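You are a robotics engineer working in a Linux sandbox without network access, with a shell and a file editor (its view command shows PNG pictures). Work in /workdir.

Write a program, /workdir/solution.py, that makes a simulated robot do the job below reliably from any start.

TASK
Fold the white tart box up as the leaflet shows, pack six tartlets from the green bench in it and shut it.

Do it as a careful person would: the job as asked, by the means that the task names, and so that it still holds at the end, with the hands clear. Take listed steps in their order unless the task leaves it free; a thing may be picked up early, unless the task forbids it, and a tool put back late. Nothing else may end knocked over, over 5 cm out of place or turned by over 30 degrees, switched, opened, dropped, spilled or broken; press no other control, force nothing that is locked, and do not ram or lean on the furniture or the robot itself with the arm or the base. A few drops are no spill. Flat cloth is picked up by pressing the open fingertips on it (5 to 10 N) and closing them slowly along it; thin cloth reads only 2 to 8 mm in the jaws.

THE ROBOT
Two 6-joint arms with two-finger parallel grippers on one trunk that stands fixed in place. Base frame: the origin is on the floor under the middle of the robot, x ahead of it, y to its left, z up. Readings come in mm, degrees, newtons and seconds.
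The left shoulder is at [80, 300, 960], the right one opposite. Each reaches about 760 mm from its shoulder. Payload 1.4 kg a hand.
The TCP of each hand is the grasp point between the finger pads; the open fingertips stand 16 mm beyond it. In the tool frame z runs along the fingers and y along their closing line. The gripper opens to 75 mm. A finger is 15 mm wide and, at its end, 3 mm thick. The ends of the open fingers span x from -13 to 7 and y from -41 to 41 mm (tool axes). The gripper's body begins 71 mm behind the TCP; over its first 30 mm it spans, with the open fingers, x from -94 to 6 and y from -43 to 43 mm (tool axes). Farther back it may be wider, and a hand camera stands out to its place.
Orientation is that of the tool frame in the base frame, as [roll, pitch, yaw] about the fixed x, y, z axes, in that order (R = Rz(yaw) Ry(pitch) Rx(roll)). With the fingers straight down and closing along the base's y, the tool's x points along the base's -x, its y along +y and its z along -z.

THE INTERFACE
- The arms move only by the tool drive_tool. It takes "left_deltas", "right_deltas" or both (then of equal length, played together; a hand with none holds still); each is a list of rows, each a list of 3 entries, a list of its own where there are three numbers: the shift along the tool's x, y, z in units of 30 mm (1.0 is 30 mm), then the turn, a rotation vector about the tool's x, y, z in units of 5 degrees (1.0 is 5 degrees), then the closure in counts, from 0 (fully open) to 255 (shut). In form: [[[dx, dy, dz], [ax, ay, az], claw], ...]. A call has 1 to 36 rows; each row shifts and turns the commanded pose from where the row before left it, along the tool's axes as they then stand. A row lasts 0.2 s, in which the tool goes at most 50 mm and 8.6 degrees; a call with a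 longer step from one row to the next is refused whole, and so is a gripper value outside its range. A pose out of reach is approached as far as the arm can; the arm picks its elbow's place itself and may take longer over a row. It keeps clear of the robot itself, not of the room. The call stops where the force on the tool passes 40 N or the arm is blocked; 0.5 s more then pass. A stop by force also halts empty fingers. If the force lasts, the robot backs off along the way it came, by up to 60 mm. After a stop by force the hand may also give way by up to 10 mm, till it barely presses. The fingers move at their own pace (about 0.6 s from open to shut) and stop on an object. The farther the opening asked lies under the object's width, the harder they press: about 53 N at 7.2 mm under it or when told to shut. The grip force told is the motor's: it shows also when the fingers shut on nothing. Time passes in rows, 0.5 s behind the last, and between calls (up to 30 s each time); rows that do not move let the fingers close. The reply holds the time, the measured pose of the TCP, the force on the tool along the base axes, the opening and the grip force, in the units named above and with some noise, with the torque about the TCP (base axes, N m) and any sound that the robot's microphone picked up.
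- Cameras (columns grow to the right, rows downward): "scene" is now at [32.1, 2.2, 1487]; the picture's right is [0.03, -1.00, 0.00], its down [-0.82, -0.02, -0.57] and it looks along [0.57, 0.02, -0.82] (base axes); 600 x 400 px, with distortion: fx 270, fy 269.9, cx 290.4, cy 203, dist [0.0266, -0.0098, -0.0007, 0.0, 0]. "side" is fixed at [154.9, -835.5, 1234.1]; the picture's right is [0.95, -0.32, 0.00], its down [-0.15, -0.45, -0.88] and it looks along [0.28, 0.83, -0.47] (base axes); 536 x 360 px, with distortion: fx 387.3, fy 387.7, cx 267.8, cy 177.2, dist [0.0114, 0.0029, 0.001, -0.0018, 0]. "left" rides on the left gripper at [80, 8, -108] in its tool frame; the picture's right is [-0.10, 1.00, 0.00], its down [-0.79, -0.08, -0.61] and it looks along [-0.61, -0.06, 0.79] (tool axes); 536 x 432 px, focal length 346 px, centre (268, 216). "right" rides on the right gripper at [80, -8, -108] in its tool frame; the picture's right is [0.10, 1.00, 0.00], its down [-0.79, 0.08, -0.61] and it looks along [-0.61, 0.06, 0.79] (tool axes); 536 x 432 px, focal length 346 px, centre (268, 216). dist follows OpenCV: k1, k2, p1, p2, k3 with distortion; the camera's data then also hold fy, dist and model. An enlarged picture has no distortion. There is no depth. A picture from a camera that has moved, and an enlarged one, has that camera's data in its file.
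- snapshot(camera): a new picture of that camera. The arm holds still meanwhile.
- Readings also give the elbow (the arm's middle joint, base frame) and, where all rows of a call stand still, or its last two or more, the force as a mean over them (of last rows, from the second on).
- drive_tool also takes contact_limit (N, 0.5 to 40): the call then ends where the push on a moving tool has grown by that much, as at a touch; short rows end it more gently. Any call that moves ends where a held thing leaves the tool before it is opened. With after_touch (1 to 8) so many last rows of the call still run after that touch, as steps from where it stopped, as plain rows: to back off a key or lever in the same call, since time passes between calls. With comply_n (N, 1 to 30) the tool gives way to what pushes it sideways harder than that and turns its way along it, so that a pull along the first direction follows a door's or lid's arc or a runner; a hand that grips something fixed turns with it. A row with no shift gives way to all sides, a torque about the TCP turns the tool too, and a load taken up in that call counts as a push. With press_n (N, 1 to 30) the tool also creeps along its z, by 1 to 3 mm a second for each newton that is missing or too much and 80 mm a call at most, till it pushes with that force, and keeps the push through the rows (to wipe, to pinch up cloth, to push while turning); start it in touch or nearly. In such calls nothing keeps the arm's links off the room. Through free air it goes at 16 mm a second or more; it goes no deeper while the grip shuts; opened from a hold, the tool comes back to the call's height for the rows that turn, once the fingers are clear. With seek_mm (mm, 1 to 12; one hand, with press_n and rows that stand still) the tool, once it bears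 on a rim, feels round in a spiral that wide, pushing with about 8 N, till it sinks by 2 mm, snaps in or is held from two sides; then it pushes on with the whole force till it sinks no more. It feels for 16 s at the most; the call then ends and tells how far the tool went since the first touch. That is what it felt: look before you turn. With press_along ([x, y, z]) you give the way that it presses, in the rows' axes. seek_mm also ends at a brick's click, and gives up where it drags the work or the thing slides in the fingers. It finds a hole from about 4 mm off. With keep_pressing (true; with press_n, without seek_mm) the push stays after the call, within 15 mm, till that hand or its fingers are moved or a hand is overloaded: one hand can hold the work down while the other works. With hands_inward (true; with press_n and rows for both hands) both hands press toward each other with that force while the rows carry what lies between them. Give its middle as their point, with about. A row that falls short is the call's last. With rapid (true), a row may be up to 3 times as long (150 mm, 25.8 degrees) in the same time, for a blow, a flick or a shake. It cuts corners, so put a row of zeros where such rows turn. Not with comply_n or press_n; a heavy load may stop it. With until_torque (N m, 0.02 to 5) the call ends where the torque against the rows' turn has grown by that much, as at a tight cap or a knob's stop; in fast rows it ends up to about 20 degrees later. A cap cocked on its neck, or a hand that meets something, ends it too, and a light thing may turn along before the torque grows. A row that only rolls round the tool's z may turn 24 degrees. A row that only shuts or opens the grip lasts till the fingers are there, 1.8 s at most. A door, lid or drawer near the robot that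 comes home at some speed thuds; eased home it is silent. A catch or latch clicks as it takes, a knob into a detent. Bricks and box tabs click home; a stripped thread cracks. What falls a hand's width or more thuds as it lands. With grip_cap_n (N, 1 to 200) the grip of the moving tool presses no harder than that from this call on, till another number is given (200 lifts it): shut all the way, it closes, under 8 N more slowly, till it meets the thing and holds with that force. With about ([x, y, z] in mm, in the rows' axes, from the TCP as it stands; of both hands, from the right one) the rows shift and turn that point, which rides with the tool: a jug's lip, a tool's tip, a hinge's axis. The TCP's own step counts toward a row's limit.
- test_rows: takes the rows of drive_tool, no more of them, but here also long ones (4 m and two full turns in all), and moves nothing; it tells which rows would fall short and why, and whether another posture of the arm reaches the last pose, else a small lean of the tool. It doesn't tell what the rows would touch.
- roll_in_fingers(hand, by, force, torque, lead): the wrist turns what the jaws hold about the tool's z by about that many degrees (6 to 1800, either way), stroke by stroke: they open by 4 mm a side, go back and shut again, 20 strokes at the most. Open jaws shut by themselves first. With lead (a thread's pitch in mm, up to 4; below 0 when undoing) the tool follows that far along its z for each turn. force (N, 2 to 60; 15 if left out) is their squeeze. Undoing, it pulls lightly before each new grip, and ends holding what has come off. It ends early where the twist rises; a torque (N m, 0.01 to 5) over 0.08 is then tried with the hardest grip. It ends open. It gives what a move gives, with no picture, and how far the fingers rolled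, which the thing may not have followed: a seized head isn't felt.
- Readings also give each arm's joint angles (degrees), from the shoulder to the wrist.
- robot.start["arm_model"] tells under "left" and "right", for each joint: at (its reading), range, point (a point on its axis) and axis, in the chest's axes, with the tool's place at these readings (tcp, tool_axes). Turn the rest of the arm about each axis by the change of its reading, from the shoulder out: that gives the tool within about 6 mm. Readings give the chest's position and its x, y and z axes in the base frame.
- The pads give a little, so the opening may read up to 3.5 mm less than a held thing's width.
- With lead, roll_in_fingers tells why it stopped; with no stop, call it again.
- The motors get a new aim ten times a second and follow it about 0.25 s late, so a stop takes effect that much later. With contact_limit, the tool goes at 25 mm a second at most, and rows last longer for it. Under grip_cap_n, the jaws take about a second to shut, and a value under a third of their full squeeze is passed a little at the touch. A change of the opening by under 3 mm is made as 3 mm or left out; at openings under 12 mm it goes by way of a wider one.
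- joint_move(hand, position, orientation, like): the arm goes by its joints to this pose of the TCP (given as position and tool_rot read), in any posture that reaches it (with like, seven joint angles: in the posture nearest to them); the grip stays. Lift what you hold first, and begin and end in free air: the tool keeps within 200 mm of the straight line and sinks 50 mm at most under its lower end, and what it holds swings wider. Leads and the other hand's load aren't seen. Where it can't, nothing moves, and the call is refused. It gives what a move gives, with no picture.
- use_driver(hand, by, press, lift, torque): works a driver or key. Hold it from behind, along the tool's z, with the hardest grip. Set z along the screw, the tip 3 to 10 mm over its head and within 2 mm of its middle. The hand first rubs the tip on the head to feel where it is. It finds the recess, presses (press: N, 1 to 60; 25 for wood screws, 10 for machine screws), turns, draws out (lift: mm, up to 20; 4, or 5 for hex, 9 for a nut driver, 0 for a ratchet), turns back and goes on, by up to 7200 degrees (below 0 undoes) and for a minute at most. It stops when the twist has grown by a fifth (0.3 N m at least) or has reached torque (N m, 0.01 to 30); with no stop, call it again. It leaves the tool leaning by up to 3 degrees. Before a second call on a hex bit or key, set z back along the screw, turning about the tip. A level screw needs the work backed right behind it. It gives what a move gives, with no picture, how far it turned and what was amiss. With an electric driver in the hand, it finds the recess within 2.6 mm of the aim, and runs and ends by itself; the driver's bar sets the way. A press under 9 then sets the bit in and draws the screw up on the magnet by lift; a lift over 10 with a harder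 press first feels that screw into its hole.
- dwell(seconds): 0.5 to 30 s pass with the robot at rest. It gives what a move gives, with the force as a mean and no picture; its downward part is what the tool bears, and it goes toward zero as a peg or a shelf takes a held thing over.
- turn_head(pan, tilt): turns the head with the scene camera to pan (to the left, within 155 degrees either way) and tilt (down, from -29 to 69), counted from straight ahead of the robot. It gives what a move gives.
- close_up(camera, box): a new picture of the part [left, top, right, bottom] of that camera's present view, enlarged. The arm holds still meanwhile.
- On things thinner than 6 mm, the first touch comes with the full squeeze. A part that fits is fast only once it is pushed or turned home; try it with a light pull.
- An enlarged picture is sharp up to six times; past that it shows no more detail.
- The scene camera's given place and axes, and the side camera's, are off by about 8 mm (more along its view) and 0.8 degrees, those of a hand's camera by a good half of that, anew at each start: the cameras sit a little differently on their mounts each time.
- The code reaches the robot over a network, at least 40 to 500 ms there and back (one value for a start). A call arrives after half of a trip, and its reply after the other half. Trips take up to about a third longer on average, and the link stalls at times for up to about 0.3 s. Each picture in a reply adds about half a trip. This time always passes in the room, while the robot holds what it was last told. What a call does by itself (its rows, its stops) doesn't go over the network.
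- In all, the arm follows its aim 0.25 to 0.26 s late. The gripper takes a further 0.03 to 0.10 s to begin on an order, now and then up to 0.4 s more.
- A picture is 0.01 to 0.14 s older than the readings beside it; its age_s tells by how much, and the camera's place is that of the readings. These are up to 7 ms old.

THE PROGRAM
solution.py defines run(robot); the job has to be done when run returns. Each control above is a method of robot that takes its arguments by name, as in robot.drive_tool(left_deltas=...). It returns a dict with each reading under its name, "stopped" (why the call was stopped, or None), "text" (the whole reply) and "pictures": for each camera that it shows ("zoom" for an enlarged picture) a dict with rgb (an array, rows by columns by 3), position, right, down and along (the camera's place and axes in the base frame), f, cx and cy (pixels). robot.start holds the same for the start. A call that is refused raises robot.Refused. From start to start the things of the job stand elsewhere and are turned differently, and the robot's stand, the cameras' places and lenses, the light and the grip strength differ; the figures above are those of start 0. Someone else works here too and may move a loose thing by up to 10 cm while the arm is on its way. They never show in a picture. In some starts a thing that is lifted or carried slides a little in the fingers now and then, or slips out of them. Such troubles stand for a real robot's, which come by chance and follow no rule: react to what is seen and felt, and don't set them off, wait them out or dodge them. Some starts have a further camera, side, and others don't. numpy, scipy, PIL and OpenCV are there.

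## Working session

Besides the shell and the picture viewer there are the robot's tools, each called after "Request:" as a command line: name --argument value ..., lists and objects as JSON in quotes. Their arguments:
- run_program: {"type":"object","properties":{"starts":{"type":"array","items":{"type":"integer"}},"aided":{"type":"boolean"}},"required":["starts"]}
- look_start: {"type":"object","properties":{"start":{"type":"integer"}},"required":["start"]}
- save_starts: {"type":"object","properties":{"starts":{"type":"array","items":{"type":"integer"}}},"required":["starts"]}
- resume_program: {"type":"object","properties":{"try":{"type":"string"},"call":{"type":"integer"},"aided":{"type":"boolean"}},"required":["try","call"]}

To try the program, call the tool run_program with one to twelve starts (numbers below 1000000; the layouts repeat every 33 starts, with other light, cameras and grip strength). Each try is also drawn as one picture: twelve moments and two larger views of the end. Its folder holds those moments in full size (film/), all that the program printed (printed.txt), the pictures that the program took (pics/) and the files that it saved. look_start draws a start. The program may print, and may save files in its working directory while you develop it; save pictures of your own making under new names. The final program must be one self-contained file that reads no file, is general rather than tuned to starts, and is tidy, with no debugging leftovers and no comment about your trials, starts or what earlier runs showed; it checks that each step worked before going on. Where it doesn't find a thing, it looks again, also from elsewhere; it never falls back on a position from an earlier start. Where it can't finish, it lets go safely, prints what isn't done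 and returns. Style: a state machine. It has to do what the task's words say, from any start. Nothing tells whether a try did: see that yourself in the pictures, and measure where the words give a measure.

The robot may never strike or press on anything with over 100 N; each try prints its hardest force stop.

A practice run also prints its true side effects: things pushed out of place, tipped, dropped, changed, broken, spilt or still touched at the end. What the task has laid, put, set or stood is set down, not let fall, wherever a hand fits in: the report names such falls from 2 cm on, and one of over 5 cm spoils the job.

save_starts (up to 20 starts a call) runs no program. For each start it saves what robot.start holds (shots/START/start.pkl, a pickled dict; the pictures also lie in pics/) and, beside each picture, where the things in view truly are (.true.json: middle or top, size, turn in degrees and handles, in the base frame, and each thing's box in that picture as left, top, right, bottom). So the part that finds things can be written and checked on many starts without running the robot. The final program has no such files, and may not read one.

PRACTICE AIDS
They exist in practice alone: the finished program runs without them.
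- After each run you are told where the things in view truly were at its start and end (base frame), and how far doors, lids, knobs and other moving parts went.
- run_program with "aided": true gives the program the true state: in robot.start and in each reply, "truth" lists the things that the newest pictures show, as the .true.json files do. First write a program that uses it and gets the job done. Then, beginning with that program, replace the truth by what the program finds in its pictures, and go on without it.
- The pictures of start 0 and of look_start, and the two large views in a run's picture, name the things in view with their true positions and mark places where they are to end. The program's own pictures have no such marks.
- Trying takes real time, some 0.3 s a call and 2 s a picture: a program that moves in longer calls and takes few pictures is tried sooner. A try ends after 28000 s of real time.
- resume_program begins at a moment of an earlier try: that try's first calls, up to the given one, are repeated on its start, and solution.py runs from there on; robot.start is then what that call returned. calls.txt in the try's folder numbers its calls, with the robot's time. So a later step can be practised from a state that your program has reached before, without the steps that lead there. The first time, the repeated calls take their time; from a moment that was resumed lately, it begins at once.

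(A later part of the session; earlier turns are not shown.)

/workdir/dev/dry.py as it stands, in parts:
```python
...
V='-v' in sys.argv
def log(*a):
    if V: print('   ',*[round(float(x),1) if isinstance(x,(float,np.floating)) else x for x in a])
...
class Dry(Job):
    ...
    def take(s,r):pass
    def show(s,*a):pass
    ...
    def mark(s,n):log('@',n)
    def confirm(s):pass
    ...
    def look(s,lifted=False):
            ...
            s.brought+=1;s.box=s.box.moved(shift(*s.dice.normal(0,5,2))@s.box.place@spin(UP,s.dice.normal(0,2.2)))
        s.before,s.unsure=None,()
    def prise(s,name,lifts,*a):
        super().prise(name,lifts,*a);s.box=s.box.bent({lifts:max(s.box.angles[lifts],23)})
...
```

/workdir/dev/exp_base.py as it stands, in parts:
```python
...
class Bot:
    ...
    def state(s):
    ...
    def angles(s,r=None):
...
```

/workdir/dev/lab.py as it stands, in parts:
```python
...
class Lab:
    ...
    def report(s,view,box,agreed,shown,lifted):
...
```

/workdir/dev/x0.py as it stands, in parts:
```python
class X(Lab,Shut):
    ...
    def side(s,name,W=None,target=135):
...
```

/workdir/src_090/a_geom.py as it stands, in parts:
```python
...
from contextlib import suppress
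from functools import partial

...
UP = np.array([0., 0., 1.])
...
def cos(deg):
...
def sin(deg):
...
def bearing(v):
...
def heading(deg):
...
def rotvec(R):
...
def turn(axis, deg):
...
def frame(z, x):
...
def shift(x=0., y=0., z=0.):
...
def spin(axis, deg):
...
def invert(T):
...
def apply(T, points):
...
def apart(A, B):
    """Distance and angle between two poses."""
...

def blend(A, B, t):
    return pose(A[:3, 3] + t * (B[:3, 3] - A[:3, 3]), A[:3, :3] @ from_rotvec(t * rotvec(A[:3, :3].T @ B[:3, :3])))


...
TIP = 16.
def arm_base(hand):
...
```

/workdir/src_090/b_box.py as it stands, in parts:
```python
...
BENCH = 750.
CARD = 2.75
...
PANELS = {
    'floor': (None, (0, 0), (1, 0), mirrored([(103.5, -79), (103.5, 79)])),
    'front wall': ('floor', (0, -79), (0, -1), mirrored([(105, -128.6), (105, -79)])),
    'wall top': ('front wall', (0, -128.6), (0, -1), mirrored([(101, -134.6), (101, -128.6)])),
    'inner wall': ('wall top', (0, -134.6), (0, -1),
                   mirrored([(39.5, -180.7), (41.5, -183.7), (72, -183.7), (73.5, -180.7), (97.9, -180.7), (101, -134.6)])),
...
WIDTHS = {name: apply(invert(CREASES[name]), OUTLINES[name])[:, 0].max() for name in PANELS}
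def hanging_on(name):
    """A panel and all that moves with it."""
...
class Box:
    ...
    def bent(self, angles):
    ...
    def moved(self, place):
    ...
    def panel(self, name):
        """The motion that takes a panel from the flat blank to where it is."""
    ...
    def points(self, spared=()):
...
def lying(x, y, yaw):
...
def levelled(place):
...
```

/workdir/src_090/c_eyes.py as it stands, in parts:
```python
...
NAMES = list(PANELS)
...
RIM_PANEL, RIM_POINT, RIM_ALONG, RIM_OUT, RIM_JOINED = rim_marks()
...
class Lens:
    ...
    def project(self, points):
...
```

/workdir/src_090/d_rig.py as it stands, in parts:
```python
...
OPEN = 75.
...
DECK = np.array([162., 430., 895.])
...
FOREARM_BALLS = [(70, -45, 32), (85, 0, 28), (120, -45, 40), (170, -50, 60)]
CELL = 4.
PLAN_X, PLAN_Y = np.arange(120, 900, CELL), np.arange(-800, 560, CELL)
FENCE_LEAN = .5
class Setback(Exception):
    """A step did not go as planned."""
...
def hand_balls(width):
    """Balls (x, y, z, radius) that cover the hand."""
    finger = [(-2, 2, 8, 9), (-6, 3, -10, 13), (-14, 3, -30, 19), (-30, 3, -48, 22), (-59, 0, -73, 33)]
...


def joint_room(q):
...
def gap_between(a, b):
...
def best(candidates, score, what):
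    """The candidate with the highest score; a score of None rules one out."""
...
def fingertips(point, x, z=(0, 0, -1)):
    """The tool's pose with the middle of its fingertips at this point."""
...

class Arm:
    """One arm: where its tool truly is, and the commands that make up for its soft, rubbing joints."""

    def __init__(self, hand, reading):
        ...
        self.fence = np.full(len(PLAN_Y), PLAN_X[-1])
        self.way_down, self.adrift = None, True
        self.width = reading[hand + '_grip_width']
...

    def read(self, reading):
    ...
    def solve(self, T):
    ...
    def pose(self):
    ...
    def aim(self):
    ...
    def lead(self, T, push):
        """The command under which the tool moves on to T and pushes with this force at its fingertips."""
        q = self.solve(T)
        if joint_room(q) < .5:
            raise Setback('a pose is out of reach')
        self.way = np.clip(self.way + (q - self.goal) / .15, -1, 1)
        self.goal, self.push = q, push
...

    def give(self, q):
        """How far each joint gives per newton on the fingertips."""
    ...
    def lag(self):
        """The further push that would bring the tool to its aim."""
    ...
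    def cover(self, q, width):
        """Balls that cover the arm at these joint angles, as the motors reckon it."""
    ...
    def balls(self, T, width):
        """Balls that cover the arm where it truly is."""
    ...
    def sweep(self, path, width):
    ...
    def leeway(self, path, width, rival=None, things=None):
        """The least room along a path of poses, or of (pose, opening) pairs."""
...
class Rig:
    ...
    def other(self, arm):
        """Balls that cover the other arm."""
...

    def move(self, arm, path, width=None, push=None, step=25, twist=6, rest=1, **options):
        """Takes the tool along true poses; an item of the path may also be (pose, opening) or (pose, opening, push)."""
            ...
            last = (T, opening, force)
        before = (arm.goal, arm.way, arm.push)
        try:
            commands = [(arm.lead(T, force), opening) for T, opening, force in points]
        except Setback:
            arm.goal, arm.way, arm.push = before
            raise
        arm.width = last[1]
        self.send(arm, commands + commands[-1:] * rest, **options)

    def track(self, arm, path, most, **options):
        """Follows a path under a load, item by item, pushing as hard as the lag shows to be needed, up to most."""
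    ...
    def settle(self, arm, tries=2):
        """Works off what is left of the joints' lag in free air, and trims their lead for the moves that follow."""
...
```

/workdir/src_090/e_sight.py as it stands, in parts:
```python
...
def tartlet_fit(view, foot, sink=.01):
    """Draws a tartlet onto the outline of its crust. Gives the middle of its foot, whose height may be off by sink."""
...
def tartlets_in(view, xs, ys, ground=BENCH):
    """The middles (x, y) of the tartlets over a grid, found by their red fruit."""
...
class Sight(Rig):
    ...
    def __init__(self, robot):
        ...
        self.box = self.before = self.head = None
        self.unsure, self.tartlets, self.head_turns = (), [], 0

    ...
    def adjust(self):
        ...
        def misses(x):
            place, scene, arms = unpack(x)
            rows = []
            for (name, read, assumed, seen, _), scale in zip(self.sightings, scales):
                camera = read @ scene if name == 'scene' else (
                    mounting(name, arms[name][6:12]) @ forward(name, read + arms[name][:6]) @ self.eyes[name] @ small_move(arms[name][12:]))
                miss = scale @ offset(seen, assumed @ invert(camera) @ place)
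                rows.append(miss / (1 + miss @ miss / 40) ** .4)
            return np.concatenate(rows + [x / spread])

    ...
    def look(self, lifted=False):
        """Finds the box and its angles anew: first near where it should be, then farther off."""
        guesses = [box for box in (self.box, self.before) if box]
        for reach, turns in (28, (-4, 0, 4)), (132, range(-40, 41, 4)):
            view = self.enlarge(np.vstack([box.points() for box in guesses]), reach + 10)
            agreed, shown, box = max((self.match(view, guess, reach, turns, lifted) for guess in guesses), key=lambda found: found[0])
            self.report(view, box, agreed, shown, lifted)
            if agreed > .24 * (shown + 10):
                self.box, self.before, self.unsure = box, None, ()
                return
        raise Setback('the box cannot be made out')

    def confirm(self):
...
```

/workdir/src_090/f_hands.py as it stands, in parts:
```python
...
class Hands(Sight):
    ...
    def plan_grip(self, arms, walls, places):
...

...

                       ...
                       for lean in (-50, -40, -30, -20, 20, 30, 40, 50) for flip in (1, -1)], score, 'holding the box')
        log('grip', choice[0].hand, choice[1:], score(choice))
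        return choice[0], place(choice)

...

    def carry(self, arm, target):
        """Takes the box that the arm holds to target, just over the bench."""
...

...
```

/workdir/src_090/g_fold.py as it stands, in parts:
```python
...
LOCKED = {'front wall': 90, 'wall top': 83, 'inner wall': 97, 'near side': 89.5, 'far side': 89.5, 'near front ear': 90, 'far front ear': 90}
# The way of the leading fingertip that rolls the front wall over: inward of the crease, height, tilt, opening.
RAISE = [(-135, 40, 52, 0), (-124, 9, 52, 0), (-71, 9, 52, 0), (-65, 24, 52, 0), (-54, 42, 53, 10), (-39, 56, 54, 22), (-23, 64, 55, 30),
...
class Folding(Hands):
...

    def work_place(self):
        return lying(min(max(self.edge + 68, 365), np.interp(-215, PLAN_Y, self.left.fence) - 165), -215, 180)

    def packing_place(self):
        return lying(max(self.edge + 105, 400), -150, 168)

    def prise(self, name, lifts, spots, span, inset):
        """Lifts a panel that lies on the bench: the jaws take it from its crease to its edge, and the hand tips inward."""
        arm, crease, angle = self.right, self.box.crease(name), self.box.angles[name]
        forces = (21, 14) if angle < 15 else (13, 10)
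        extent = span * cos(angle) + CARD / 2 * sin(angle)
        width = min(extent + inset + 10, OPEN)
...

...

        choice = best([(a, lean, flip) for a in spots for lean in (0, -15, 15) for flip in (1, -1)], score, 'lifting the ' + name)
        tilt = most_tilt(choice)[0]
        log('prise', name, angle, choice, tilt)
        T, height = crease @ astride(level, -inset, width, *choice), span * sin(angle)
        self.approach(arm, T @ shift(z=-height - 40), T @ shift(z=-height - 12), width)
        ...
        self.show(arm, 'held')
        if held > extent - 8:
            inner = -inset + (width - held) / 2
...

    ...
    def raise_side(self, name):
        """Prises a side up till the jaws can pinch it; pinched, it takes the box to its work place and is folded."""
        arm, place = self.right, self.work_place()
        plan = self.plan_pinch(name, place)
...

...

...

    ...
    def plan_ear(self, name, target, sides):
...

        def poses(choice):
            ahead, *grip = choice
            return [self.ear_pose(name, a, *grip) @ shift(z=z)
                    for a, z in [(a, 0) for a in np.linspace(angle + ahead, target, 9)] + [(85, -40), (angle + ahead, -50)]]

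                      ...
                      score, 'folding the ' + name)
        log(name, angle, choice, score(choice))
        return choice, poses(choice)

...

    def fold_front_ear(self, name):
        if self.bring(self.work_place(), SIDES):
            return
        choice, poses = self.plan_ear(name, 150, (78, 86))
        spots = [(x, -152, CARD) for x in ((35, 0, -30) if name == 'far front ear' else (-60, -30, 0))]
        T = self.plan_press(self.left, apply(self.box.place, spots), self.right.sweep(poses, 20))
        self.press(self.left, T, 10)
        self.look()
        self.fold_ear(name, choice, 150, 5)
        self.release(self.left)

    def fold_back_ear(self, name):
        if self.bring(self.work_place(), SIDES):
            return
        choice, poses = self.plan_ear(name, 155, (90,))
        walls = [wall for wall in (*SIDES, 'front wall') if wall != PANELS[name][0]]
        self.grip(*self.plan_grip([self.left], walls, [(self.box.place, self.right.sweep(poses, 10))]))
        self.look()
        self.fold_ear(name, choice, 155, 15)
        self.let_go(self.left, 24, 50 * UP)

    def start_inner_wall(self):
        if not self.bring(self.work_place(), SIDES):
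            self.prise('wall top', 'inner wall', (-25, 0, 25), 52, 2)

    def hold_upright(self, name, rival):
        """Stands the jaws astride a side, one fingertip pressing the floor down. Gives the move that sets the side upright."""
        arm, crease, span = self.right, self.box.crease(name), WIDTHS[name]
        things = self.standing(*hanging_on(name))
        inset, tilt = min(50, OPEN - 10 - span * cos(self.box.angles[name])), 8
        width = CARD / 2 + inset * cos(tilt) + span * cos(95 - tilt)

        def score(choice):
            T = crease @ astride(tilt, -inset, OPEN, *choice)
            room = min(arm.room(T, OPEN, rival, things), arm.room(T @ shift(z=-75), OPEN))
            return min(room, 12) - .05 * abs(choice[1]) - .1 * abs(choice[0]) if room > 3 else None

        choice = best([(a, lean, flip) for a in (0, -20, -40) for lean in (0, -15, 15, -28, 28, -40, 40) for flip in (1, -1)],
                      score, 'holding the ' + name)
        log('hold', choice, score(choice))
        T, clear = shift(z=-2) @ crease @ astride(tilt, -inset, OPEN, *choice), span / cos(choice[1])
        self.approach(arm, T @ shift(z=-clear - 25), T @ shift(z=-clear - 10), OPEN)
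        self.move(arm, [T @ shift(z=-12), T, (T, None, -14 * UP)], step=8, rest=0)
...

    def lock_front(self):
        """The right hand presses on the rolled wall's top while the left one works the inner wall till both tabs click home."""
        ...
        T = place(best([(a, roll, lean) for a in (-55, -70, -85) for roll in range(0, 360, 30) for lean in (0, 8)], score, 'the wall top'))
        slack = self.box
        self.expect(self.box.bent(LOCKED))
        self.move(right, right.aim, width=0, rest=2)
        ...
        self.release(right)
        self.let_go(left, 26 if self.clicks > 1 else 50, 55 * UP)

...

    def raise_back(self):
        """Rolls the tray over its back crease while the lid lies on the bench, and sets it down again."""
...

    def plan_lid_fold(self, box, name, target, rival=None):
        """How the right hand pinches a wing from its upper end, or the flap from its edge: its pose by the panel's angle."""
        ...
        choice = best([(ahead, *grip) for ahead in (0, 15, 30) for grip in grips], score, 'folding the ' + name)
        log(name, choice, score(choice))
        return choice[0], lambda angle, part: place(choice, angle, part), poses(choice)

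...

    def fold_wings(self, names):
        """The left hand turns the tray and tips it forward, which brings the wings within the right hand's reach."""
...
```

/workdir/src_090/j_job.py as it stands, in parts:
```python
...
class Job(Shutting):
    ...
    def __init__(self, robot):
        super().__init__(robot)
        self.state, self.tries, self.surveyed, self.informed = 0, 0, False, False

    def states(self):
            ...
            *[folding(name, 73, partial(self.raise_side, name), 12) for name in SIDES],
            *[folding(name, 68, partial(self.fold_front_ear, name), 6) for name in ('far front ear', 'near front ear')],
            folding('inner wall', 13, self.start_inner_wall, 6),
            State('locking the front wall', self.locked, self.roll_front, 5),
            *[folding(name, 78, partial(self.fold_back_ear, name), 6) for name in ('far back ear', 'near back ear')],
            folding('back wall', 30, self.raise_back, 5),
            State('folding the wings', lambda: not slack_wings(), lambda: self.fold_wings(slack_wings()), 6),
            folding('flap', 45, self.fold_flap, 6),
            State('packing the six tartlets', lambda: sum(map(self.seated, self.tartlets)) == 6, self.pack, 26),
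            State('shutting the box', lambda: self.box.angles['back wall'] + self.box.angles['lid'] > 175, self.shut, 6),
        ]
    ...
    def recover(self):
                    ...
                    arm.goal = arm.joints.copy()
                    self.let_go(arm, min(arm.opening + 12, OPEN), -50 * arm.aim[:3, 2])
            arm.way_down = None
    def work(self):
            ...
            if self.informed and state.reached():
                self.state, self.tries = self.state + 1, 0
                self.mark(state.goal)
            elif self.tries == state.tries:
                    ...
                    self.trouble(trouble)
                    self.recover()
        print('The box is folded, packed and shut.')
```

```bash
cd /workdir; python3 - <<'E'
def sub(f,a,b,n=1):
    s=open('src/'+f).read();assert s.count(a)>=1,(f,a);assert n!=1 or s.count(a)==1,(f,a,s.count(a));open('src/'+f,'w').write(s.replace(a,b))
sub('a_geom.py','from functools import partial','from copy import copy\nfrom functools import partial')
sub('a_geom.py','def blend(A, B, t):','''def alike(A, B, tolerance):
    distance, angle = apart(A, B)
    return max(distance, 2.7 * angle) < tolerance


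def blend(A, B, t):''')
# rig
sub('d_rig.py','''class Arm:
''','''def row(A, B, width):
    step = invert(A) @ B
    return [(step[:3, 3] / 30).tolist(), (rotvec(step[:3, :3]) / 5).tolist(), float(np.clip(255 * (1 - width / OPEN), 0, 255))]


class Arm:
''')
sub('d_rig.py','''            rows = []
            for (A, _), (B, width) in zip(steps, steps[1:37]):
                step = invert(A) @ B
                rows.append([(step[:3, 3] / 30).tolist(), (rotvec(step[:3, :3]) / 5).tolist(),
                             float(np.clip(255 * (1 - width / OPEN), 0, 255))])
''','''            rows = [row(A, B, width) for (A, _), (B, width) in zip(steps, steps[1:37])]
''')
sub('d_rig.py','''    def move(self, arm, path''','''    def bearable(self, arm, points):
        """The share of their push that (pose, opening, push) points can have before the command would lie in the robot itself."""
        for share in 1, .9, .8, .7, .6, .5:
            twin = copy(arm)
            steps = [(arm.command, 0)] + [(twin.lead(T, 1.1 * share * push), width) for T, width, push in points[:36]]
            rows = [row(A, B, width) for (A, _), (B, width) in zip(steps, steps[1:])]
            if 'fall short' not in self.robot.test_rows(**{arm.hand + '_deltas': rows})['text']:
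                return share
        return .4

    def move(self, arm, path''')
sub('d_rig.py','''        before = (arm.goal, arm.way, arm.push)
        try:
            commands = [(arm.lead(T, force), opening) for T, opening, force in points]
        except Setback:
            arm.goal, arm.way, arm.push = before
            raise
''','''        if min(joint_room(arm.solve(T)) for T, _, _ in points) < .5:
            raise Setback('a pose is out of reach')
        share = self.bearable(arm, points) if np.linalg.norm(last[2]) > 5 else 1
        log(*['  share', arm.hand, share] * (share < 1))
        commands = [(arm.lead(T, share * force), opening) for T, opening, force in points]
''')
sub('d_rig.py','''        if joint_room(q) < .5:
            raise Setback('a pose is out of reach')
        self.way''','''        self.way''')
# look
sub('e_sight.py','''        guesses = [box for box in (self.box, self.before) if box]
        for reach, turns in (28, (-4, 0, 4)), (132, range(-40, 41, 4)):
            view = self.enlarge(np.vstack([box.points() for box in guesses]), reach + 10)
            agreed, shown, box = max((self.match(view, guess, reach, turns, lifted) for guess in guesses), key=lambda found: found[0])
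            self.report(view, box, agreed, shown, lifted)
            if agreed > .24 * (shown + 10):
                self.box, self.before, self.unsure = box, None, ()
                return
        raise Setback('the box cannot be made out')
''','''        def search(guesses, reach, turns):
            view = self.enlarge(np.vstack([box.points() for box in guesses]), reach + 10)
            agreed, shown, box = max((self.match(view, guess, reach, turns, lifted) for guess in guesses), key=lambda found: found[0])
            self.report(view, box, agreed, shown, lifted)
            return agreed / (shown + 10), box

        states = [box for box in (self.box, self.before) if box]
        found = [search(states, 28, (-4, 0, 4))]
        for reach, turns in (132, range(-40, 41, 4)), (280, range(-70, 71, 5)):
            if max(agreement for agreement, _ in found) < .24:
                place = search(states, reach, turns)[1].place
                found.append(search([state.moved(place) for state in states], 28, (-4, 0, 4)))
        agreement, box = max(found, key=lambda item: item[0])
        if agreement < .19:
            raise Setback('the box cannot be made out')
        self.box, self.before, self.unsure = box, None, ()
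''')
sub('e_sight.py',"self.unsure, self.tartlets, self.head_turns = (), [], 0","self.unsure, self.tartlets, self.awkward, self.head_turns = (), [], [], 0")
# hands
s=open('src/f_hands.py').read()
s=s[:s.index('    def carry(self, arm, target):')]+'''    def carry(self, arm, target, lift=3):
        """Takes the box that the arm holds to target, just over the bench."""
        start, grip = self.box.place, invert(self.box.place) @ arm.aim
        self.expect(self.box.moved(target))
        self.move(arm, [shift(z=lift) @ blend(start, target, t) @ grip for t in np.linspace(0, 1, 10)] + [target @ grip], step=15, twist=4)
        arm.way_down = levelled(target) @ grip

    def will_do(self, place, plan):
        """Whether the box has room at place, and plan finds poses for the hands there."""
        box, self.box = self.box, self.box.moved(place)
        try:
            x, y, _ = self.box.points().T
            return x.min() > DECK[0] + 6 and (np.interp(y, PLAN_Y, self.left.fence) - x).min() > 5 and plan() is not None
        except Setback:
            return False
        finally:
            self.box = box

    def ready(self, plan, places, walls, tolerance=22, lift=3):
        """Whether the box lies about at one of these places, so that plan works. If not, it is carried by one of these walls
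        to a place that will do. Places where the step has gone wrong before come last."""
        def awkward(place):
            return any(alike(place, other, 9) for other in self.awkward)

        here = self.box.place
        nearby = [here] * any(alike(here, place, tolerance) for place in places)
        for place in sorted(nearby + [place for place in places if not alike(here, place, 9)], key=awkward):
            if not self.will_do(place, plan):
                continue
            if place is here:
                return True
            try:
                arm, T = self.plan_grip((self.left, self.right), walls, [(blend(here, place, t), None) for t in (.5, 1)])
            except Setback:
                continue
            log('bring', place[:2, 3], bearing(place[:, 0]))
            self.grip(arm, T)
            self.carry(arm, place, lift)
            self.let_go(arm, 24, 50 * UP)
            return False
        raise Setback('there is no place for the box where the hands can work on it')

'''
open('src/f_hands.py','w').write(s)
# folding
f='g_fold.py'
sub(f,'''    def work_place(self):
        return lying(min(max(self.edge + 68, 365), np.interp(-215, PLAN_Y, self.left.fence) - 165), -215, 180)

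    def packing_place(self):
        return lying(max(self.edge + 105, 400), -150, 168)

    def prise(self, name, lifts, spots, span, inset):
        """Lifts a panel that lies on the bench: the jaws take it from its crease to its edge, and the hand tips inward."""
        arm, crease, angle = self.right, self.box.crease(name), self.box.angles[name]
        forces = (21, 14) if angle < 15 else (13, 10)
''','''    def work_places(self):
        x = min(max(self.edge + 68, 365), np.interp(-215, PLAN_Y, self.left.fence) - 165)
        return [lying(x + more, y, yaw) for more, y, yaw in WORK_PLACES]

    def packing_places(self):
        return [lying(max(self.edge + 90, 400) + more, y, yaw) for more, y, yaw in PACKING_PLACES]

    def plan_prise(self, name, spots, span, inset):
        """Where the jaws stand astride a panel, how far they can tip, the panel's extent and their opening."""
        arm, crease, angle = self.right, self.box.crease(name), self.box.angles[name]
''')
sub(f,'''        tilt = most_tilt(choice)[0]
        log('prise', name, angle, choice, tilt)
''','''        return choice, level, most_tilt(choice)[0], extent, width

    def prise(self, name, lifts, spots, span, inset):
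        """Lifts a panel that lies on the bench: the jaws take it from its crease to its edge, and the hand tips inward."""
        arm, crease, angle = self.right, self.box.crease(name), self.box.angles[name]
        choice, level, tilt, extent, width = self.plan_prise(name, spots, span, inset)
        forces = (21, 14) if angle < 15 else (13, 10)
        log('prise', name, angle, choice, tilt)
''')
sub(f,'held > extent - 8','held > extent - 11')
sub(f,"# The way of the leading","""# Places for the box: farther from the robot than the bench asks for, y, and turn.
WORK_PLACES = [(0, -215, 180), (0, -215, 191), (0, -200, 172), (0, -235, 198), (0, -250, 174), (0, -175, 170), (-15, -250, 198), (15, -215, 191)]
PACKING_PLACES = [(0, -150, 168), (0, -150, 182), (25, -150, 168), (-25, -150, 175), (0, -120, 175), (0, -180, 175)]
INNER_WALL = ((-25, 0, 25), 52, 13)
# The way of the leading""")
sub(f,'self.right, self.work_place()','self.right, self.work_places()[0]')
a=open('src/'+f).read()
old=a[a.index('    def fold_front_ear(self, name):'):a.index('        self.approach(arm, T @ shift(z=-clear - 25)')]
sub(f,old,'''    def fold_front_ear(self, name):
        def plan():
            spots = [(x, -152, CARD) for x in ((35, 0, -30) if name == 'far front ear' else (-60, -30, 0))]
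            choice, poses = self.plan_ear(name, 150, (78, 86))
            return choice, self.plan_press(self.left, apply(self.box.place, spots), self.right.sweep(poses, 20))

        if self.ready(plan, self.work_places(), SIDES):
            choice, T = plan()
            self.press(self.left, T, 10)
            self.look()
            self.fold_ear(name, choice, 150, 5)
            self.release(self.left)

    def fold_back_ear(self, name):
        def plan():
            walls = [wall for wall in (*SIDES, 'front wall') if wall != PANELS[name][0]]
            choice, poses = self.plan_ear(name, 155, (90,))
            return choice, self.plan_grip([self.left], walls, [(self.box.place, self.right.sweep(poses, 10))])

        if self.ready(plan, self.work_places(), SIDES):
            choice, grip = plan()
            self.grip(*grip)
            self.look()
            self.fold_ear(name, choice, 155, 15)
            self.let_go(self.left, 24, 50 * UP)

    def start_inner_wall(self):
        if self.ready(lambda: (self.plan_prise('wall top', *INNER_WALL), self.plan_roll()), self.work_places(), SIDES):
            self.prise('wall top', 'inner wall', *INNER_WALL)

    def plan_upright(self, name, rival):
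        """How the jaws stand astride a side with one fingertip on the floor: their pose when open, then their pose and opening
        when they have set the side upright, and how far back they are clear of it."""
        arm, crease, span = self.right, self.box.crease(name), WIDTHS[name]
        things = self.standing(*hanging_on(name))
        inset, tilt = min(50, OPEN - 10 - span * cos(self.box.angles[name])), 8
        width = CARD / 2 + inset * cos(tilt) + span * cos(95 - tilt)

        def place(choice, opening):
            return shift(z=-2) @ crease @ astride(tilt, -inset, opening, *choice)

        def score(choice):
            room = min(arm.room(place(choice, OPEN), OPEN, rival, things), arm.room(place(choice, OPEN) @ shift(z=-75), OPEN))
            return min(room, 12) - .05 * abs(choice[1]) - .1 * abs(choice[0]) if room > 3 else None

        choice = best([(a, lean, flip) for a in (0, -20, -40) for lean in (0, -15, 15, -28, 28, -40, 40) for flip in (1, -1)],
                      score, 'holding the ' + name)
        return place(choice, OPEN), (place(choice, width), width), span / cos(choice[1])

''')
a=open('src/'+f).read()
old=a[a.index('        self.approach(arm, T @ shift(z=-clear - 25)'):a.index("        self.look()\n        axes =")]
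sub(f,old,'''    def rolling(self, points, lean):
        return [(self.box.crease('front wall') @ leading_tip(*point, 47, lean, 1), point[3]) for point in points]

    def plan_roll(self):
        """The left hand's lean for the roll, and the right hand's hold on the far side."""
        def score(lean):
            room = self.left.leeway(self.rolling(RAISE + ROLL + SQUEEZE, lean), None, None, tartlet_balls(self.tartlets))
            return min(room, 10) - .2 * abs(lean - 21) if room > 3.5 else None

        lean = best([15, 18, 21, 24, 27, 30], score, 'the front wall')
        self.plan_lock(self.left.sweep(self.rolling(SQUEEZE[-1:], lean), None), 4)
        return lean, self.plan_upright('far side', self.left.sweep(self.rolling(RAISE + ROLL, lean), None))

    def roll_front(self):
        """The left hand shovels the front wall up, rolls the inner wall over the ears and squeezes the two together."""
        if not self.ready(self.plan_roll, self.work_places(), SIDES):
            return
        left, right, path = self.left, self.right, self.rolling
        lean, (T, upright, clear) = self.plan_roll()
        log('roll', lean)
        self.approach(right, T @ shift(z=-clear - 25), T @ shift(z=-clear - 10), OPEN)
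        self.move(right, [T @ shift(z=-12), T, (T, None, -14 * UP)], step=8, rest=0)
        self.show(right, 'hold')
''')
a=open('src/'+f).read()
old=a[a.index('    def lock_front(self):'):a.index("        slack = self.box\n")]
sub(f,old,'''    def plan_lock(self, rival, least):
        """Where the right fingertips press on the wall's top. Under load the command lies well beside the hand and needs room, too."""
        arm, crease = self.right, self.box.crease('front wall')

        def place(choice):
            along, roll, lean = choice
            return fingertips(apply(crease, [-1, along, 56]), crease[:3, :3] @ heading(roll), crease[:3, :3] @ [0, sin(lean), -cos(lean)])

        def score(choice):
            room, q = arm.leeway([place(choice), shift(z=40) @ place(choice)], 0, rival), arm.solve(place(choice))
            loaded = gap_between(arm.cover(q + arm.give(q) @ (-30 * UP), 0), rival) / 3 + 2
            return min(room, loaded, 8) - .02 * abs(choice[0]) - 3 * abs(sin(choice[1])) - .2 * choice[2] if room > least else None

        return place(best([(a, roll, lean) for a in (-55, -70, -85) for roll in range(0, 360, 30) for lean in (0, 8, 16)], score, 'the wall top'))

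    def lock_front(self):
        """The right hand presses on the rolled wall's top while the left one works the inner wall till both tabs click home."""
        left, right = self.left, self.right
        T = self.plan_lock(np.vstack([left.cover(q, 12) for q in (left.goal, left.joints)]), 0)
''')
sub(f,'26 if self.clicks > 1 else 50','26 if self.clicks > 1 else 60')
a=open('src/'+f).read()
old=a[a.index('    def raise_back(self):'):a.index("    def plan_lid_fold(")]
sub(f,old,'''    def plan_back(self):
        """The right hand's poses that roll the tray, held by a side, from flat to upright over its back crease."""
        arm, box = self.right, self.box
        hinge = box.crease('back wall')

        def poses(choice, count):
            slide, wall, *grip = choice
            T = box.crease(wall) @ along_panel(90, 28, 0, *grip)
            return [hinge @ shift(-slide * a / 90, 0, -min(a / 8, 4)) @ spin([0, 1, 0], a) @ invert(hinge) @ T for a in np.linspace(0, 90, count)]

        def score(choice):
            room = arm.leeway(poses(choice, 7), 9, self.other(arm))
            return min(room, 12) - .1 * abs(choice[2]) - .02 * choice[0] if room > 3 else None

        return poses(best([(slide, wall, lean, flip) for slide in (60, 120) for wall in SIDES for lean in (-30, -15, 15, 30) for flip in (1, -1)],
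                          score, 'raising the back wall'), 19)

    def raise_back(self):
        """Rolls the tray over its back crease while the lid lies on the bench, and sets it down again."""
        if not self.ready(self.plan_back, self.work_places(), SIDES):
            return
        arm, poses = self.right, self.plan_back()
        self.grip(arm, poses[0])
        self.expect(self.box.bent({'back wall': 39}), 'back wall')
        arm.way_down = arm.aim
        self.move(arm, poses, step=14, twist=5)
        self.take(self.robot.dwell(seconds=20))
        self.show(arm, 'top')
        self.move(arm, poses[::-1], step=14, twist=5)
        self.let_go(arm, 24, 50 * UP)

''')
a=open('src/'+f).read()
old=a[a.index('    def fold_wings(self, names):'):]
sub(f,old,'''    def plan_wings(self, names):
        """Where the tray is held tipped for the wings, and the left hand's grip on it."""
        for more, y, yaw in (0, -160, 125), (-20, -160, 125), (0, -160, 115), (20, -160, 125), (-20, -190, 120):
            tipped = lying(max(self.edge + 110, 432) + more, y, yaw) @ shift(y=-80) @ spin([1, 0, 0], 15) @ shift(y=80)
            with suppress(Setback):
                swept = np.vstack([self.right.sweep(self.plan_lid_fold(self.box.moved(tipped), name, 157)[2], 20) for name in names])
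                return tipped, self.plan_grip([self.left], ['front wall'], [(tipped, swept), (self.packing_places()[0], None)])
        raise Setback('no pose of the hands will do for the wings')

    def fold_wings(self, names):
        """The left hand turns the tray and tips it forward, which brings the wings within the right hand's reach."""
        if not self.ready(partial(self.plan_wings, names), self.work_places() + self.packing_places(), SIDES):
            return
        tipped, grip = self.plan_wings(names)
        self.grip(*grip)
        self.carry(self.left, tipped)
        for name in names:
            self.look(lifted=True)
            self.fold_on_lid(name, 157, 30)
        self.look(lifted=True)
        self.carry(self.left, self.packing_places()[0])
        self.let_go(self.left, 24, 50 * UP)

    def fold_flap(self):
        def plan():
            swept = self.right.sweep(self.plan_lid_fold(self.box, 'flap', 110)[2], 20)
            return self.plan_grip([self.left], ['front wall'], [(self.box.place, swept)])

        if self.ready(plan, self.packing_places(), (*SIDES, 'front wall')):
            self.grip(*plan())
            self.look()
            self.fold_on_lid('flap', 110, 1)
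            self.let_go(self.left, 24, 50 * UP)

''')
sub(f,"        log(name, angle, choice, score(choice))\n","")
sub(f,"        ahead, *grip = choice\n        T = self.ear_pose","        ahead, *grip = choice\n        log(name, angle, choice)\n        T = self.ear_pose")
sub(f,"        log(name, choice, score(choice))\n","")
sub('f_hands.py',"        log('grip', choice[0].hand, choice[1:], score(choice))\n","")
E
sed -i 's/^def log(\*a):$/def log(*a):\n    if not a: return/' dev/lab.py dev/dry.py; grep -n "def log" -A3 dev/lab.py dev/dry.py | head -12
```

```text
dev/lab.py:4:def log(*a):
dev/lab.py-5-    if not a: return
dev/lab.py-6-    print(*[round(float(x),1) if isinstance(x,(float,np.floating)) else x for x in a], file=LOG); LOG.flush()
dev/lab.py-7-RESUME=None;TRACE=12
--
dev/dry.py:7:def log(*a):
dev/dry.py-8-    if not a: return
dev/dry.py-9-    if V: print('   ',*[round(float(x),1) if isinstance(x,(float,np.floating)) else x for x in a])
dev/dry.py-10-EDGE=json.load(open('/workdir/dev/edges.json'))
```

```bash
cd /workdir; cat > src/h_pack.py <<'E'
# ------------------------------------------------------------------ the tartlets

SLOTS = np.array([(x, y, 0.) for x in (-57, 57, 0) for y in (-26, 31)])
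TARTLET_GRIP = 1.7
PICK_WIDTH, PLACE_WIDTH = 68., 55.
TRAY_TILTS, BENCH_TILTS = (0, 8, 16, 24), (0, 8, 16, 24, 31, 38, 43, 47, 50)


def round_tartlet(spot, ground, tilt, way):
    """The hand's pose round a tartlet: the fingers lean out by tilt along the heading way, and close level."""
    z = heading(way) * sin(tilt) - UP * cos(tilt)
    height = 5 + TIP * cos(tilt) + 7 * sin(tilt)
    return pose([*spot, ground + 14] - z * (height - 14) / cos(tilt), frame(z, -heading(way)))


def hand_gap(arm, T, width, things):
    """The gap between things and an arm whose fingers are taken as the tapering plates that they are."""
    x, y, z = apply(invert(T), things[:, :3]).T
    out = np.abs(y) - width / 2
    heel, thickness = np.interp(z, [-56, -45, TIP], [-97, -64, -9]), np.interp(z, [-60, -15, TIP], [26, 7, 3])
    fingers = np.max([z - TIP, -71 - z, x - 7, .72 * (heel - x), -out, out - thickness], 0) - things[:, 3]
    return min(fingers.min(), gap_between(arm.balls(T, width)[FINGER_BALLS:], things))


class Packing(Folding):
    """Moving tartlets: out of the blank's way, and into the tray."""

    def on_floor(self, spot):
        return apply(invert(self.box.place), [*spot, BENCH])[:2]

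    def in_tray(self, spot):
        return self.locked() and (np.abs(self.on_floor(spot)) < (100, 76)).all()

    def ground(self, spot):
        return BENCH + CARD * self.in_tray(spot)

    def slots(self):
        return apply(self.box.place, SLOTS)[:, :2]

    def seated(self, spot):
        return cdist([spot], self.slots()).min() < 14

    def in_the_way(self, spot, margin=0):
        x, y = self.work_places()[0][:2, 3]
        return spot[0] < x + 230 + margin and spot[1] < y + 260 + margin

    def around(self, tartlets):
        """Balls on the box and on these tartlets."""
        rims = [apply(self.box.panel(name), RIM_POINT[RIM_PANEL == index]) for index, name in enumerate(NAMES)]
        card = np.vstack(rims + [self.box.points()])
        card = card[card[:, 2] > BENCH + 8]
        return np.vstack([np.c_[card, np.full(len(card), 2.)], tartlet_balls(tartlets) - [0, 0, 0, 2]])

    def others(self, spot):
        return [other for other in self.tartlets if other is not spot]

    def plan_hold(self, arm, spot, tilt, things):
        """The room that the hand has round a tartlet at spot, and its best heading there."""
        other, ground, width = self.other(arm), self.ground(spot), PLACE_WIDTH if self.in_tray(spot) else PICK_WIDTH
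        things = things[np.linalg.norm(things[:, :2] - spot, axis=1) < 260]

        def room(way):
            path = [shift(z=z) @ round_tartlet(spot, ground, tilt, way) for z in (0, 25, 65)]
            least = min(arm.leeway(path, width, other), 8)
            return least if least < 0 or not len(things) else min(least, *(hand_gap(arm, T, width, things) * .7 for T in path))

        outward = bearing(spot - arm_base(arm.hand)[:2])
        return max((room(outward + swing) - abs(swing) / 400, outward + swing) for swing in range(-110, 111, 10))

    def plan_transfer(self, spot, targets, others):
        """The arm, tilt and headings with which a tartlet is best taken past others to one of the targets; None if there are none."""
        things, plans = self.around(others), []
        for arm in self.left, self.right:
            for tilt in TRAY_TILTS if any(map(self.in_tray, [spot, *targets])) else BENCH_TILTS:
                room, way = self.plan_hold(arm, spot, tilt, things)
                for rank, target in enumerate(targets if room > 1 else []):
                    room_there, way_there = self.plan_hold(arm, target, tilt, things)
                    if room_there > 2.5:
                        plans.append((min(room + 1, room_there, 6) - tilt / 30 - rank / 3, (arm, tilt, spot, way, target, way_there)))
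        for _, plan in sorted(plans, key=lambda plan: -plan[0])[:12]:
            with suppress(Setback):
                self.carrying_path(*plan, things)
                return plan
        return None

    def free_spots(self, spot, gap):
        """Places on the bench that are this far from the box and well clear of the other tartlets."""
        grid = np.array([(x, y) for x in np.arange(self.edge + 42, 600, 18) for y in np.arange(-60, 420, 18.)])
        free = (cdist(grid, self.box.points()[:, :2]).min(1) > gap) & (cdist(grid, self.others(spot) + [(0, 0)]).min(1) > 78)
        return [place for place in grid[free] if self.on_bench(place, 36)]

    def carrying_path(self, arm, tilt, spot, way, target, way_there, things):
        """Poses from spot to target, each between them as low as lets the hand and the tartlet pass well over the things."""
        start, goal = round_tartlet(spot, self.ground(spot), tilt, way), round_tartlet(target, self.ground(target) + 1, tilt, way_there)
        other, load = self.other(arm), tartlet_balls([spot], self.ground(spot))
        load[:, :3] = apply(invert(start), load[:, :3])
        line = [blend(start, goal, t) for t in np.linspace(0, 1, int(apart(start, goal)[0] / 14) + 2)]

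        def gap(T):
            return min(hand_gap(arm, T, 46, things), gap_between(np.c_[apply(T, load[:, :3]), load[:, 3]], things))

        def lift(T):
            for least in 15, 10:
                for z in range(16, 135, 4):
                    if arm.room(shift(z=z) @ T, 46, other) > .8 and gap(shift(z=z) @ T) > least:
                        return z
            raise Setback('there is no clear way for the tartlet')

        path = [shift(z=z) @ T for z, T in zip(maximum_filter1d([lift(T) for T in line], 5), line)]
        if arm.leeway(path, 46, other) < .8 or min(map(gap, path)) < 8:
            raise Setback('there is no clear way for the tartlet')
        return [start] + path + [goal]

    def sight_tartlet(self, arm, spot):
        """The foot of the tartlet that should be at spot, as the hand's own camera sees it."""
        (view, _), ground = self.hand_view(arm), self.ground(spot)
        seen = tartlets_in(view, spot[0] + np.arange(-70, 70.), spot[1] + np.arange(-70, 70.), ground)
        nearest = min(seen, key=lambda other: np.linalg.norm(other - spot), default=None)
        if nearest is None or np.linalg.norm(nearest - spot) > 18:
            raise Setback('the tartlet is not where it was')
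        return tartlet_fit(view, np.r_[nearest, ground], 1)

    def sight_load(self, arm, foot):
        """The foot of the tartlet between the jaws, which should be at foot."""
        view, _ = self.hand_view(arm)
        for side in 1, -1:
            finger = [(x, side * (arm.opening / 2 + y), z) for x, y, z in ((7, -2, TIP + 2), (-13, -2, TIP + 2), (7, 8, TIP), (-60, -2, -45), (7, 30, -45))]
            cv2.fillConvexPoly(view.open, cv2.convexHull(view.project(apply(arm.pose, finger)).astype(np.int32)), 0)
        return tartlet_fit(view, foot, 2)

    def lower(self, arm, T):
        """Lets the hand down to T, with a stop just above it to work off the joints' lag."""
        self.move(arm, [shift(z=max(arm.aim[2, 3] - T[2, 3] - 4, 18)) @ T, shift(z=5) @ T], step=7)
        self.settle(arm, 3)
        self.move(arm, T, step=3)

    def transfer(self, arm, tilt, spot, way, target, way_there):
        """Picks a tartlet up with a light grip, carries it low and sets it down."""
        log('transfer', arm.hand, tilt, spot, way, target, way_there)
        things, hover = self.around(self.others(spot)), round_tartlet(spot, self.ground(spot), tilt, way)
        self.reach(arm, shift(z=62 if self.in_tray(spot) else 42) @ hover, PLACE_WIDTH if self.in_tray(spot) else PICK_WIDTH)
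        self.settle(arm)
        foot = self.sight_tartlet(arm, spot)
        log(' sight', foot - np.r_[spot, self.ground(spot)])
        start, *path, goal = self.carrying_path(arm, tilt, foot[:2], way, target, way_there, things)
        self.lower(arm, round_tartlet(foot[:2], foot[2], tilt, way))
        self.move(arm, arm.aim, width=0, rest=11, grip_cap_n=TARTLET_GRIP)
        self.show(arm, 'picked')
        if not 36 < arm.opening < 54:
            raise Setback('the jaws did not close on the tartlet')
        load = apply(invert(arm.pose), foot) * [1, 0, 1]
        arm.way_down = path[-1:] + [goal]
        self.move(arm, path, step=16, twist=5)
        self.settle(arm)
        if arm.opening < 36:
            raise Setback('the tartlet slipped out')
        arm.way_down = path[::-1] + [start]
        self.confirm()
        slide = (self.sight_load(arm, apply(arm.pose, load)) - apply(arm.pose, load)) * [1, 1, 0]
        load += arm.pose[:3, :3].T @ slide * np.clip(np.linalg.norm(slide) / 10, .5, 1)
        log(' load', load, slide)
        arm.way_down = shift(*np.r_[target, self.ground(target) + 1] - apply(goal, load)) @ goal
        self.lower(arm, arm.way_down)
        self.show(arm, 'set')
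        self.let_go(arm, PLACE_WIDTH, 62 * UP)
        self.show(arm, 'left')

    def vacancies(self, others):
        """Where a tartlet can go in the tray: at each empty slot, or a little beside it if one of the others stands close."""
        others = others + [(0, 0)]
        empty = [slot for slot in self.slots() if cdist([slot], others).min() > 38]
        steps = [self.box.place[:2, :2] @ (x, y) for x in range(-9, 10, 3) for y in range(-9, 10, 3)]
        places = [max((slot + step for step in steps),
                      key=lambda place: min(cdist([place], others).min(), 56) - np.linalg.norm(place - slot) / 3) for slot in empty]
        return [place for place in places if cdist([place], others).min() > 50]

    def make_room(self):
        """Takes a tartlet from where the box is to be folded to a free part of the bench."""
        for spot in sorted(filter(self.in_the_way, self.tartlets), key=lambda spot: -spot[1]):
            free = [place for place in self.free_spots(spot, 80) if not self.in_the_way(place, 35)]
            free.sort(key=lambda place: np.linalg.norm(place - spot) / 3 + abs(np.linalg.norm(place - arm_base('left')[:2]) - 400))
            if plan := self.plan_transfer(spot, free[:30:5], self.others(spot)):
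                return self.transfer(*plan)
        raise Setback('no hand can take the tartlets out of the way')

    def plan_packing(self):
        """Makes sure that a hand fits at each slot once the slots before it are filled."""
        for count, slot in enumerate(self.slots()):
            things = self.around(self.slots()[:count])
            if not any(self.plan_hold(arm, slot, tilt, things)[0] > 3.5 for arm in (self.right, self.left) for tilt in TRAY_TILTS[::-1]):
                raise Setback('no pose of the hand will do for packing')

    def pack_next(self):
        """Puts one more tartlet into its place in the tray; one that is too far off is first brought nearer."""
        loose = sorted((spot for spot in self.tartlets if not self.seated(spot)),
                       key=lambda spot: (not self.in_tray(spot), np.linalg.norm(spot - arm_base('right')[:2])))
        for spot in loose:
            if plan := self.plan_transfer(spot, self.vacancies(self.others(spot)), self.others(spot)):
                return self.transfer(*plan)
        for spot in loose:
            others = self.others(spot)
            free = sorted(self.free_spots(spot, 62), key=lambda place: np.linalg.norm(place - arm_base('right')[:2] - (200, 0)))
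            for place in free[:12:3]:
                if (plan := self.plan_transfer(spot, [place], others)) and self.plan_transfer(place, self.vacancies(others), others):
                    return self.transfer(*plan)
        raise Setback('no hand can bring another tartlet to the box')

E
cat > src/i_shut.py <<'E'
# ------------------------------------------------------------------ shutting

SHUT = {'back wall': 89, 'lid': 91, 'flap': 88}
TILTED = {'back wall': 90, 'lid': 60}
AJAR = {'back wall': 50, 'lid': 38, 'flap': 56}
# Ways of a hand's inner fingertip: inward of a wall's crease, height, tilt, opening.
PUSH_OVER = [(-205, 130, 45, 56), (-150, 80, 45, 56), (-80, 90, 45, 56)] + [
    (45 * sin(a) - 4.4 * cos(a), 49.6 + 45 * cos(a) + 4.4 * sin(a), 45, 56) for a in (0, 15, 30, 45, 58, 70, 70)]
BACKING = [(-45, 70, 60, 0), (-20, 41, 60, 0), (-4, 39, 60, 0)]
TUCK = [(45, 101, 45, 34), (43, 92, 45, 34), (42, 85, 45, 34), (37, 80, 45, 31), (33, 76, 45, 28)]
PRESS_HOME = [(30, 74, 25, 42), (30, 58, 25, 42), (30, 51, 25, 42)]


class Shutting(Packing):
    """The right hand pushes the lid over. The left one, astride the lid's end, steers the flap in behind the front wall."""

    def tips(self, wall, points, choice):
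        return [(self.box.crease(wall) @ leading_tip(*point, *choice), point[3]) for point in points]

    def plan_tips(self, arm, wall, points, rival=None):
        """Where along a wall, with which lean and which way round a hand best goes through these points."""
        def score(choice):
            room = arm.leeway(self.tips(wall, points, choice), None, rival)
            return min(room, 10) - .1 * abs(choice[1]) - .05 * abs(choice[0]) if room > 3 else None

        return best([(along, lean, flip) for along in (0, -30, 30) for lean in (0, -12, 12, -24, 24, -36, 36) for flip in (1, -1)],
                    score, 'shutting the lid')

    def on_flap(self, box, angle):
        """The point of the left hand's way at which its outer fingertip holds the flap at this angle."""
        x, _, z = apply(invert(box.crease('front wall')) @ box.crease('flap') @ spin([0, -1, 0], angle), [30, 0, -CARD / 2])
        return 35 * cos(45) - x, 35 * sin(45) + z, 45, 35

    def plan_shut(self):
        """The right hand's way over the lid, the left one's way to back the front wall, and its choice for the flap."""
        pushing = self.tips('back wall', PUSH_OVER, self.plan_tips(self.right, 'back wall', PUSH_OVER))
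        backing = self.tips('front wall', BACKING, self.plan_tips(self.left, 'front wall', BACKING, self.right.sweep(pushing, None)))
        points = [self.on_flap(self.box.bent(TILTED), angle) for angle in (10, 45, 106)] + TUCK + PRESS_HOME
        return pushing, backing, self.plan_tips(self.left, 'front wall', points, self.right.sweep(pushing[-1:], None))

    def push_lid_over(self, pushing, backing):
        """Leaves the lid about 30 degrees open under one right fingertip, with the other one behind the back wall."""
        left, right, onward = self.left, self.right, -self.box.crease('back wall')[:3, 0]
        self.approach(left, backing[0][0], backing[1][0], 0)
        self.move(left, backing[2], step=6)
        self.reach(right, *pushing[0])
        self.expect(self.box.bent(AJAR), 'back wall', 'lid')
        self.move(right, pushing[1:3], step=15)
        self.move(right, pushing[3], step=15, push=2 * onward)
        self.move(left, left.aim, push=-2 * onward)
        self.track(right, pushing[4:], 7, step=8)
        self.move(right, right.aim, push=right.push - onward * (right.push @ onward - .5))
        self.move(left, backing[0], push=(0, 0, 0), rest=0)
        self.show(right, 'over')
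        self.box, self.before = self.box.bent(TILTED), None

    def tuck_flap(self, choice):
        """With the lid at the right slope, folds the flap under, lowers the lid till the flap is behind the wall, and presses it home."""
        left, right = self.left, self.right
        for attempt in range(4):
            self.expect(self.box, 'back wall', 'lid', 'flap')
            self.look()
            slope = 180 - self.box.angles['back wall'] - self.box.angles['lid']
            if 25 < slope < 35:
                break
            if attempt == 3:
                raise Setback('the lid does not stand as it should')
            self.move(right, shift(z=np.clip((30 - slope) / 1.5, -8, 8)) @ right.aim, step=3)
        self.mark('lid')
        arc = self.tips('front wall', [self.on_flap(self.box, angle) for angle in np.linspace(self.box.angles['flap'] - 16, 106, 8)], choice)
        self.approach(left, arc[0][0] @ shift(z=-25), arc[0][0], arc[0][1], confirm=False)
        self.track(left, arc[1:], 7, step=6)
        self.show(left, 'under')
        self.expect(self.box.bent({'flap': 98}), 'back wall', 'lid', 'flap')
        self.look()
        for item in self.tips('front wall', [self.on_flap(self.box, 106)] + TUCK, choice):
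            self.track(left, [item], 8, step=6)
            self.show(left, 'tuck')
        if left.pose[2, 3] - left.aim[2, 3] > 7:
            raise Setback('the flap did not go in behind the front wall')
        *way, (near, _), (home, _) = self.tips('front wall', PRESS_HOME, choice)
        self.move(left, way + [near], step=8, push=(0, 0, 0))
        for depth in range(2, 26, 2):
            if left.pose[2, 3] < home[2, 3] + 1:
                break
            self.move(left, shift(z=-depth) @ near)
        self.show(left, 'pressed')
        self.move(right, right.aim @ shift(z=-50), push=(0, 0, 0))
        self.release(left)

    def shut(self):
        if not self.ready(self.plan_shut, self.packing_places(), SIDES, tolerance=70, lift=0):
            return
        pushing, backing, choice = self.plan_shut()
        log('shut', choice)
        self.push_lid_over(pushing, backing)
        try:
            self.tuck_flap(choice)
        finally:
            self.box, self.before = self.box.bent(AJAR), None
            self.expect(self.box.bent(SHUT), 'back wall', 'lid', 'flap')

    def pack(self):
        """Packs where the box can also be shut."""
        def plan():
            return self.plan_packing(), self.plan_shut()

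        if any(map(self.in_tray, self.tartlets)) and alike(self.box.place, self.packed_at, 30):
            self.pack_next()
        elif self.ready(plan, self.packing_places(), SIDES, lift=0):
            self.packed_at = self.box.place
            self.pack_next()

E
python3 - <<'E'
def sub(f,a,b,n=1):
    s=open('src/'+f).read();assert s.count(a)>=1,(f,a);assert n!=1 or s.count(a)==1,(f,a,s.count(a));open('src/'+f,'w').write(s.replace(a,b))
sub('d_rig.py','CELL = 4.\n','FINGER_BALLS = 10\nCELL = 4.\n')
sub('d_rig.py','"""Balls (x, y, z, radius) that cover the hand."""','"""Balls (x, y, z, radius) that cover the hand, those of the fingers first."""')
sub('j_job.py',"self.state, self.tries, self.surveyed, self.informed = 0, 0, False, False","self.state, self.tries, self.surveyed, self.informed = 0, 0, False, False\n        self.packed_at = np.eye(4)")
sub('j_job.py',"min(arm.opening + 12, OPEN), -50","np.clip(arm.opening + 12, 60, OPEN) * (arm.opening > 1), -50")
sub('j_job.py',"self.state, self.tries = self.state + 1, 0\n","self.state, self.tries, self.awkward = self.state + 1, 0, []\n")
sub('j_job.py',"                    self.recover()\n","                    self.awkward += [self.box.place] if self.surveyed else []\n                    self.recover()\n")
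s=open('src/j_job.py').read()
s=s.replace("fold_front_ear, name), 6)","fold_front_ear, name), 10)").replace("start_inner_wall, 6","start_inner_wall, 10").replace("roll_front, 5","roll_front, 10").replace("fold_back_ear, name), 6)","fold_back_ear, name), 10)").replace("raise_back, 5","raise_back, 8").replace("slack_wings()), 6","slack_wings()), 8").replace("fold_flap, 6","fold_flap, 8").replace("self.pack, 26","self.pack, 30").replace("self.shut, 6","self.shut, 8")
open('src/j_job.py','w').write(s)
s=open('dev/dry.py').read()
s=s.replace("        s.before,s.unsure=None,()\n","        s.before,s.unsure=None,()\n",1)
open('dev/dry.py','w').write(s)
E
time python3 dev/dry.py 0 -v 2>&1 | tail -40
```

```text
    @ finding the box and the tartlets
    @ making room for the box
    prise near side 0.0 (0, 15, 1) 50
    fold near side 81 135 [35.  0.  0.  1.]
    @ folding the near side
    prise far side 0.0 (0, 0, -1) 55
    fold far side 81 150 [35.  0.  0.  1.]
    @ folding the far side
    far front ear 0.0 (12, 86, 1, 0)
    @ folding the far front ear
    near front ear 0.0 (0, 86, 1, 0)
    @ folding the near front ear
    prise wall top 0.0 (0, 15, 1) 55
    @ folding the inner wall
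    roll 21
    @ squeezed
    @ locking the front wall
    far back ear 0.0 (0, 90, -1, 0)
    @ folding the far back ear
    near back ear 0.0 (0, 90, -1, 0)
    @ folding the near back ear
    @ folding the back wall
    @ folding the wings
    @ folding the flap
    bring [ 375. -150.] 175.0
    transfer right 24 [388. 171.] 55.1 [ 435. -183.] -2.6
     sight [0. 0. 0.]
     load [ 6.  0. 22.] [0. 0. 0.]
    transfer left 16 [463. 152.] -20.2 [ 384. -119.] -82.3
     sight [0. 0. 0.]
     load [ 4.  0. 22.] [0. 0. 0.]
    transfer left 24 [389. 295.] -0.9 [ 321. -170.] -20.9
     sight [0. 0. 0.]
     load [ 6.  0. 22.] [0. 0. 0.]
    transfer left 24 [580. 150.] -16.1 [ 378. -176.] -36.3
     sight [0. 0. 0.]
     load [ 6.  0. 22.] [0. 0. 0.]
0 298 54s rows 3051 brought 3 r24 l16 l24 l24 [('packing the six tartlets', 'no hand can bring another tartlet to the box', ['pack', 'pack_next'])]
real	0m55.124s
user	0m54.847s
sys	0m0.117s
```

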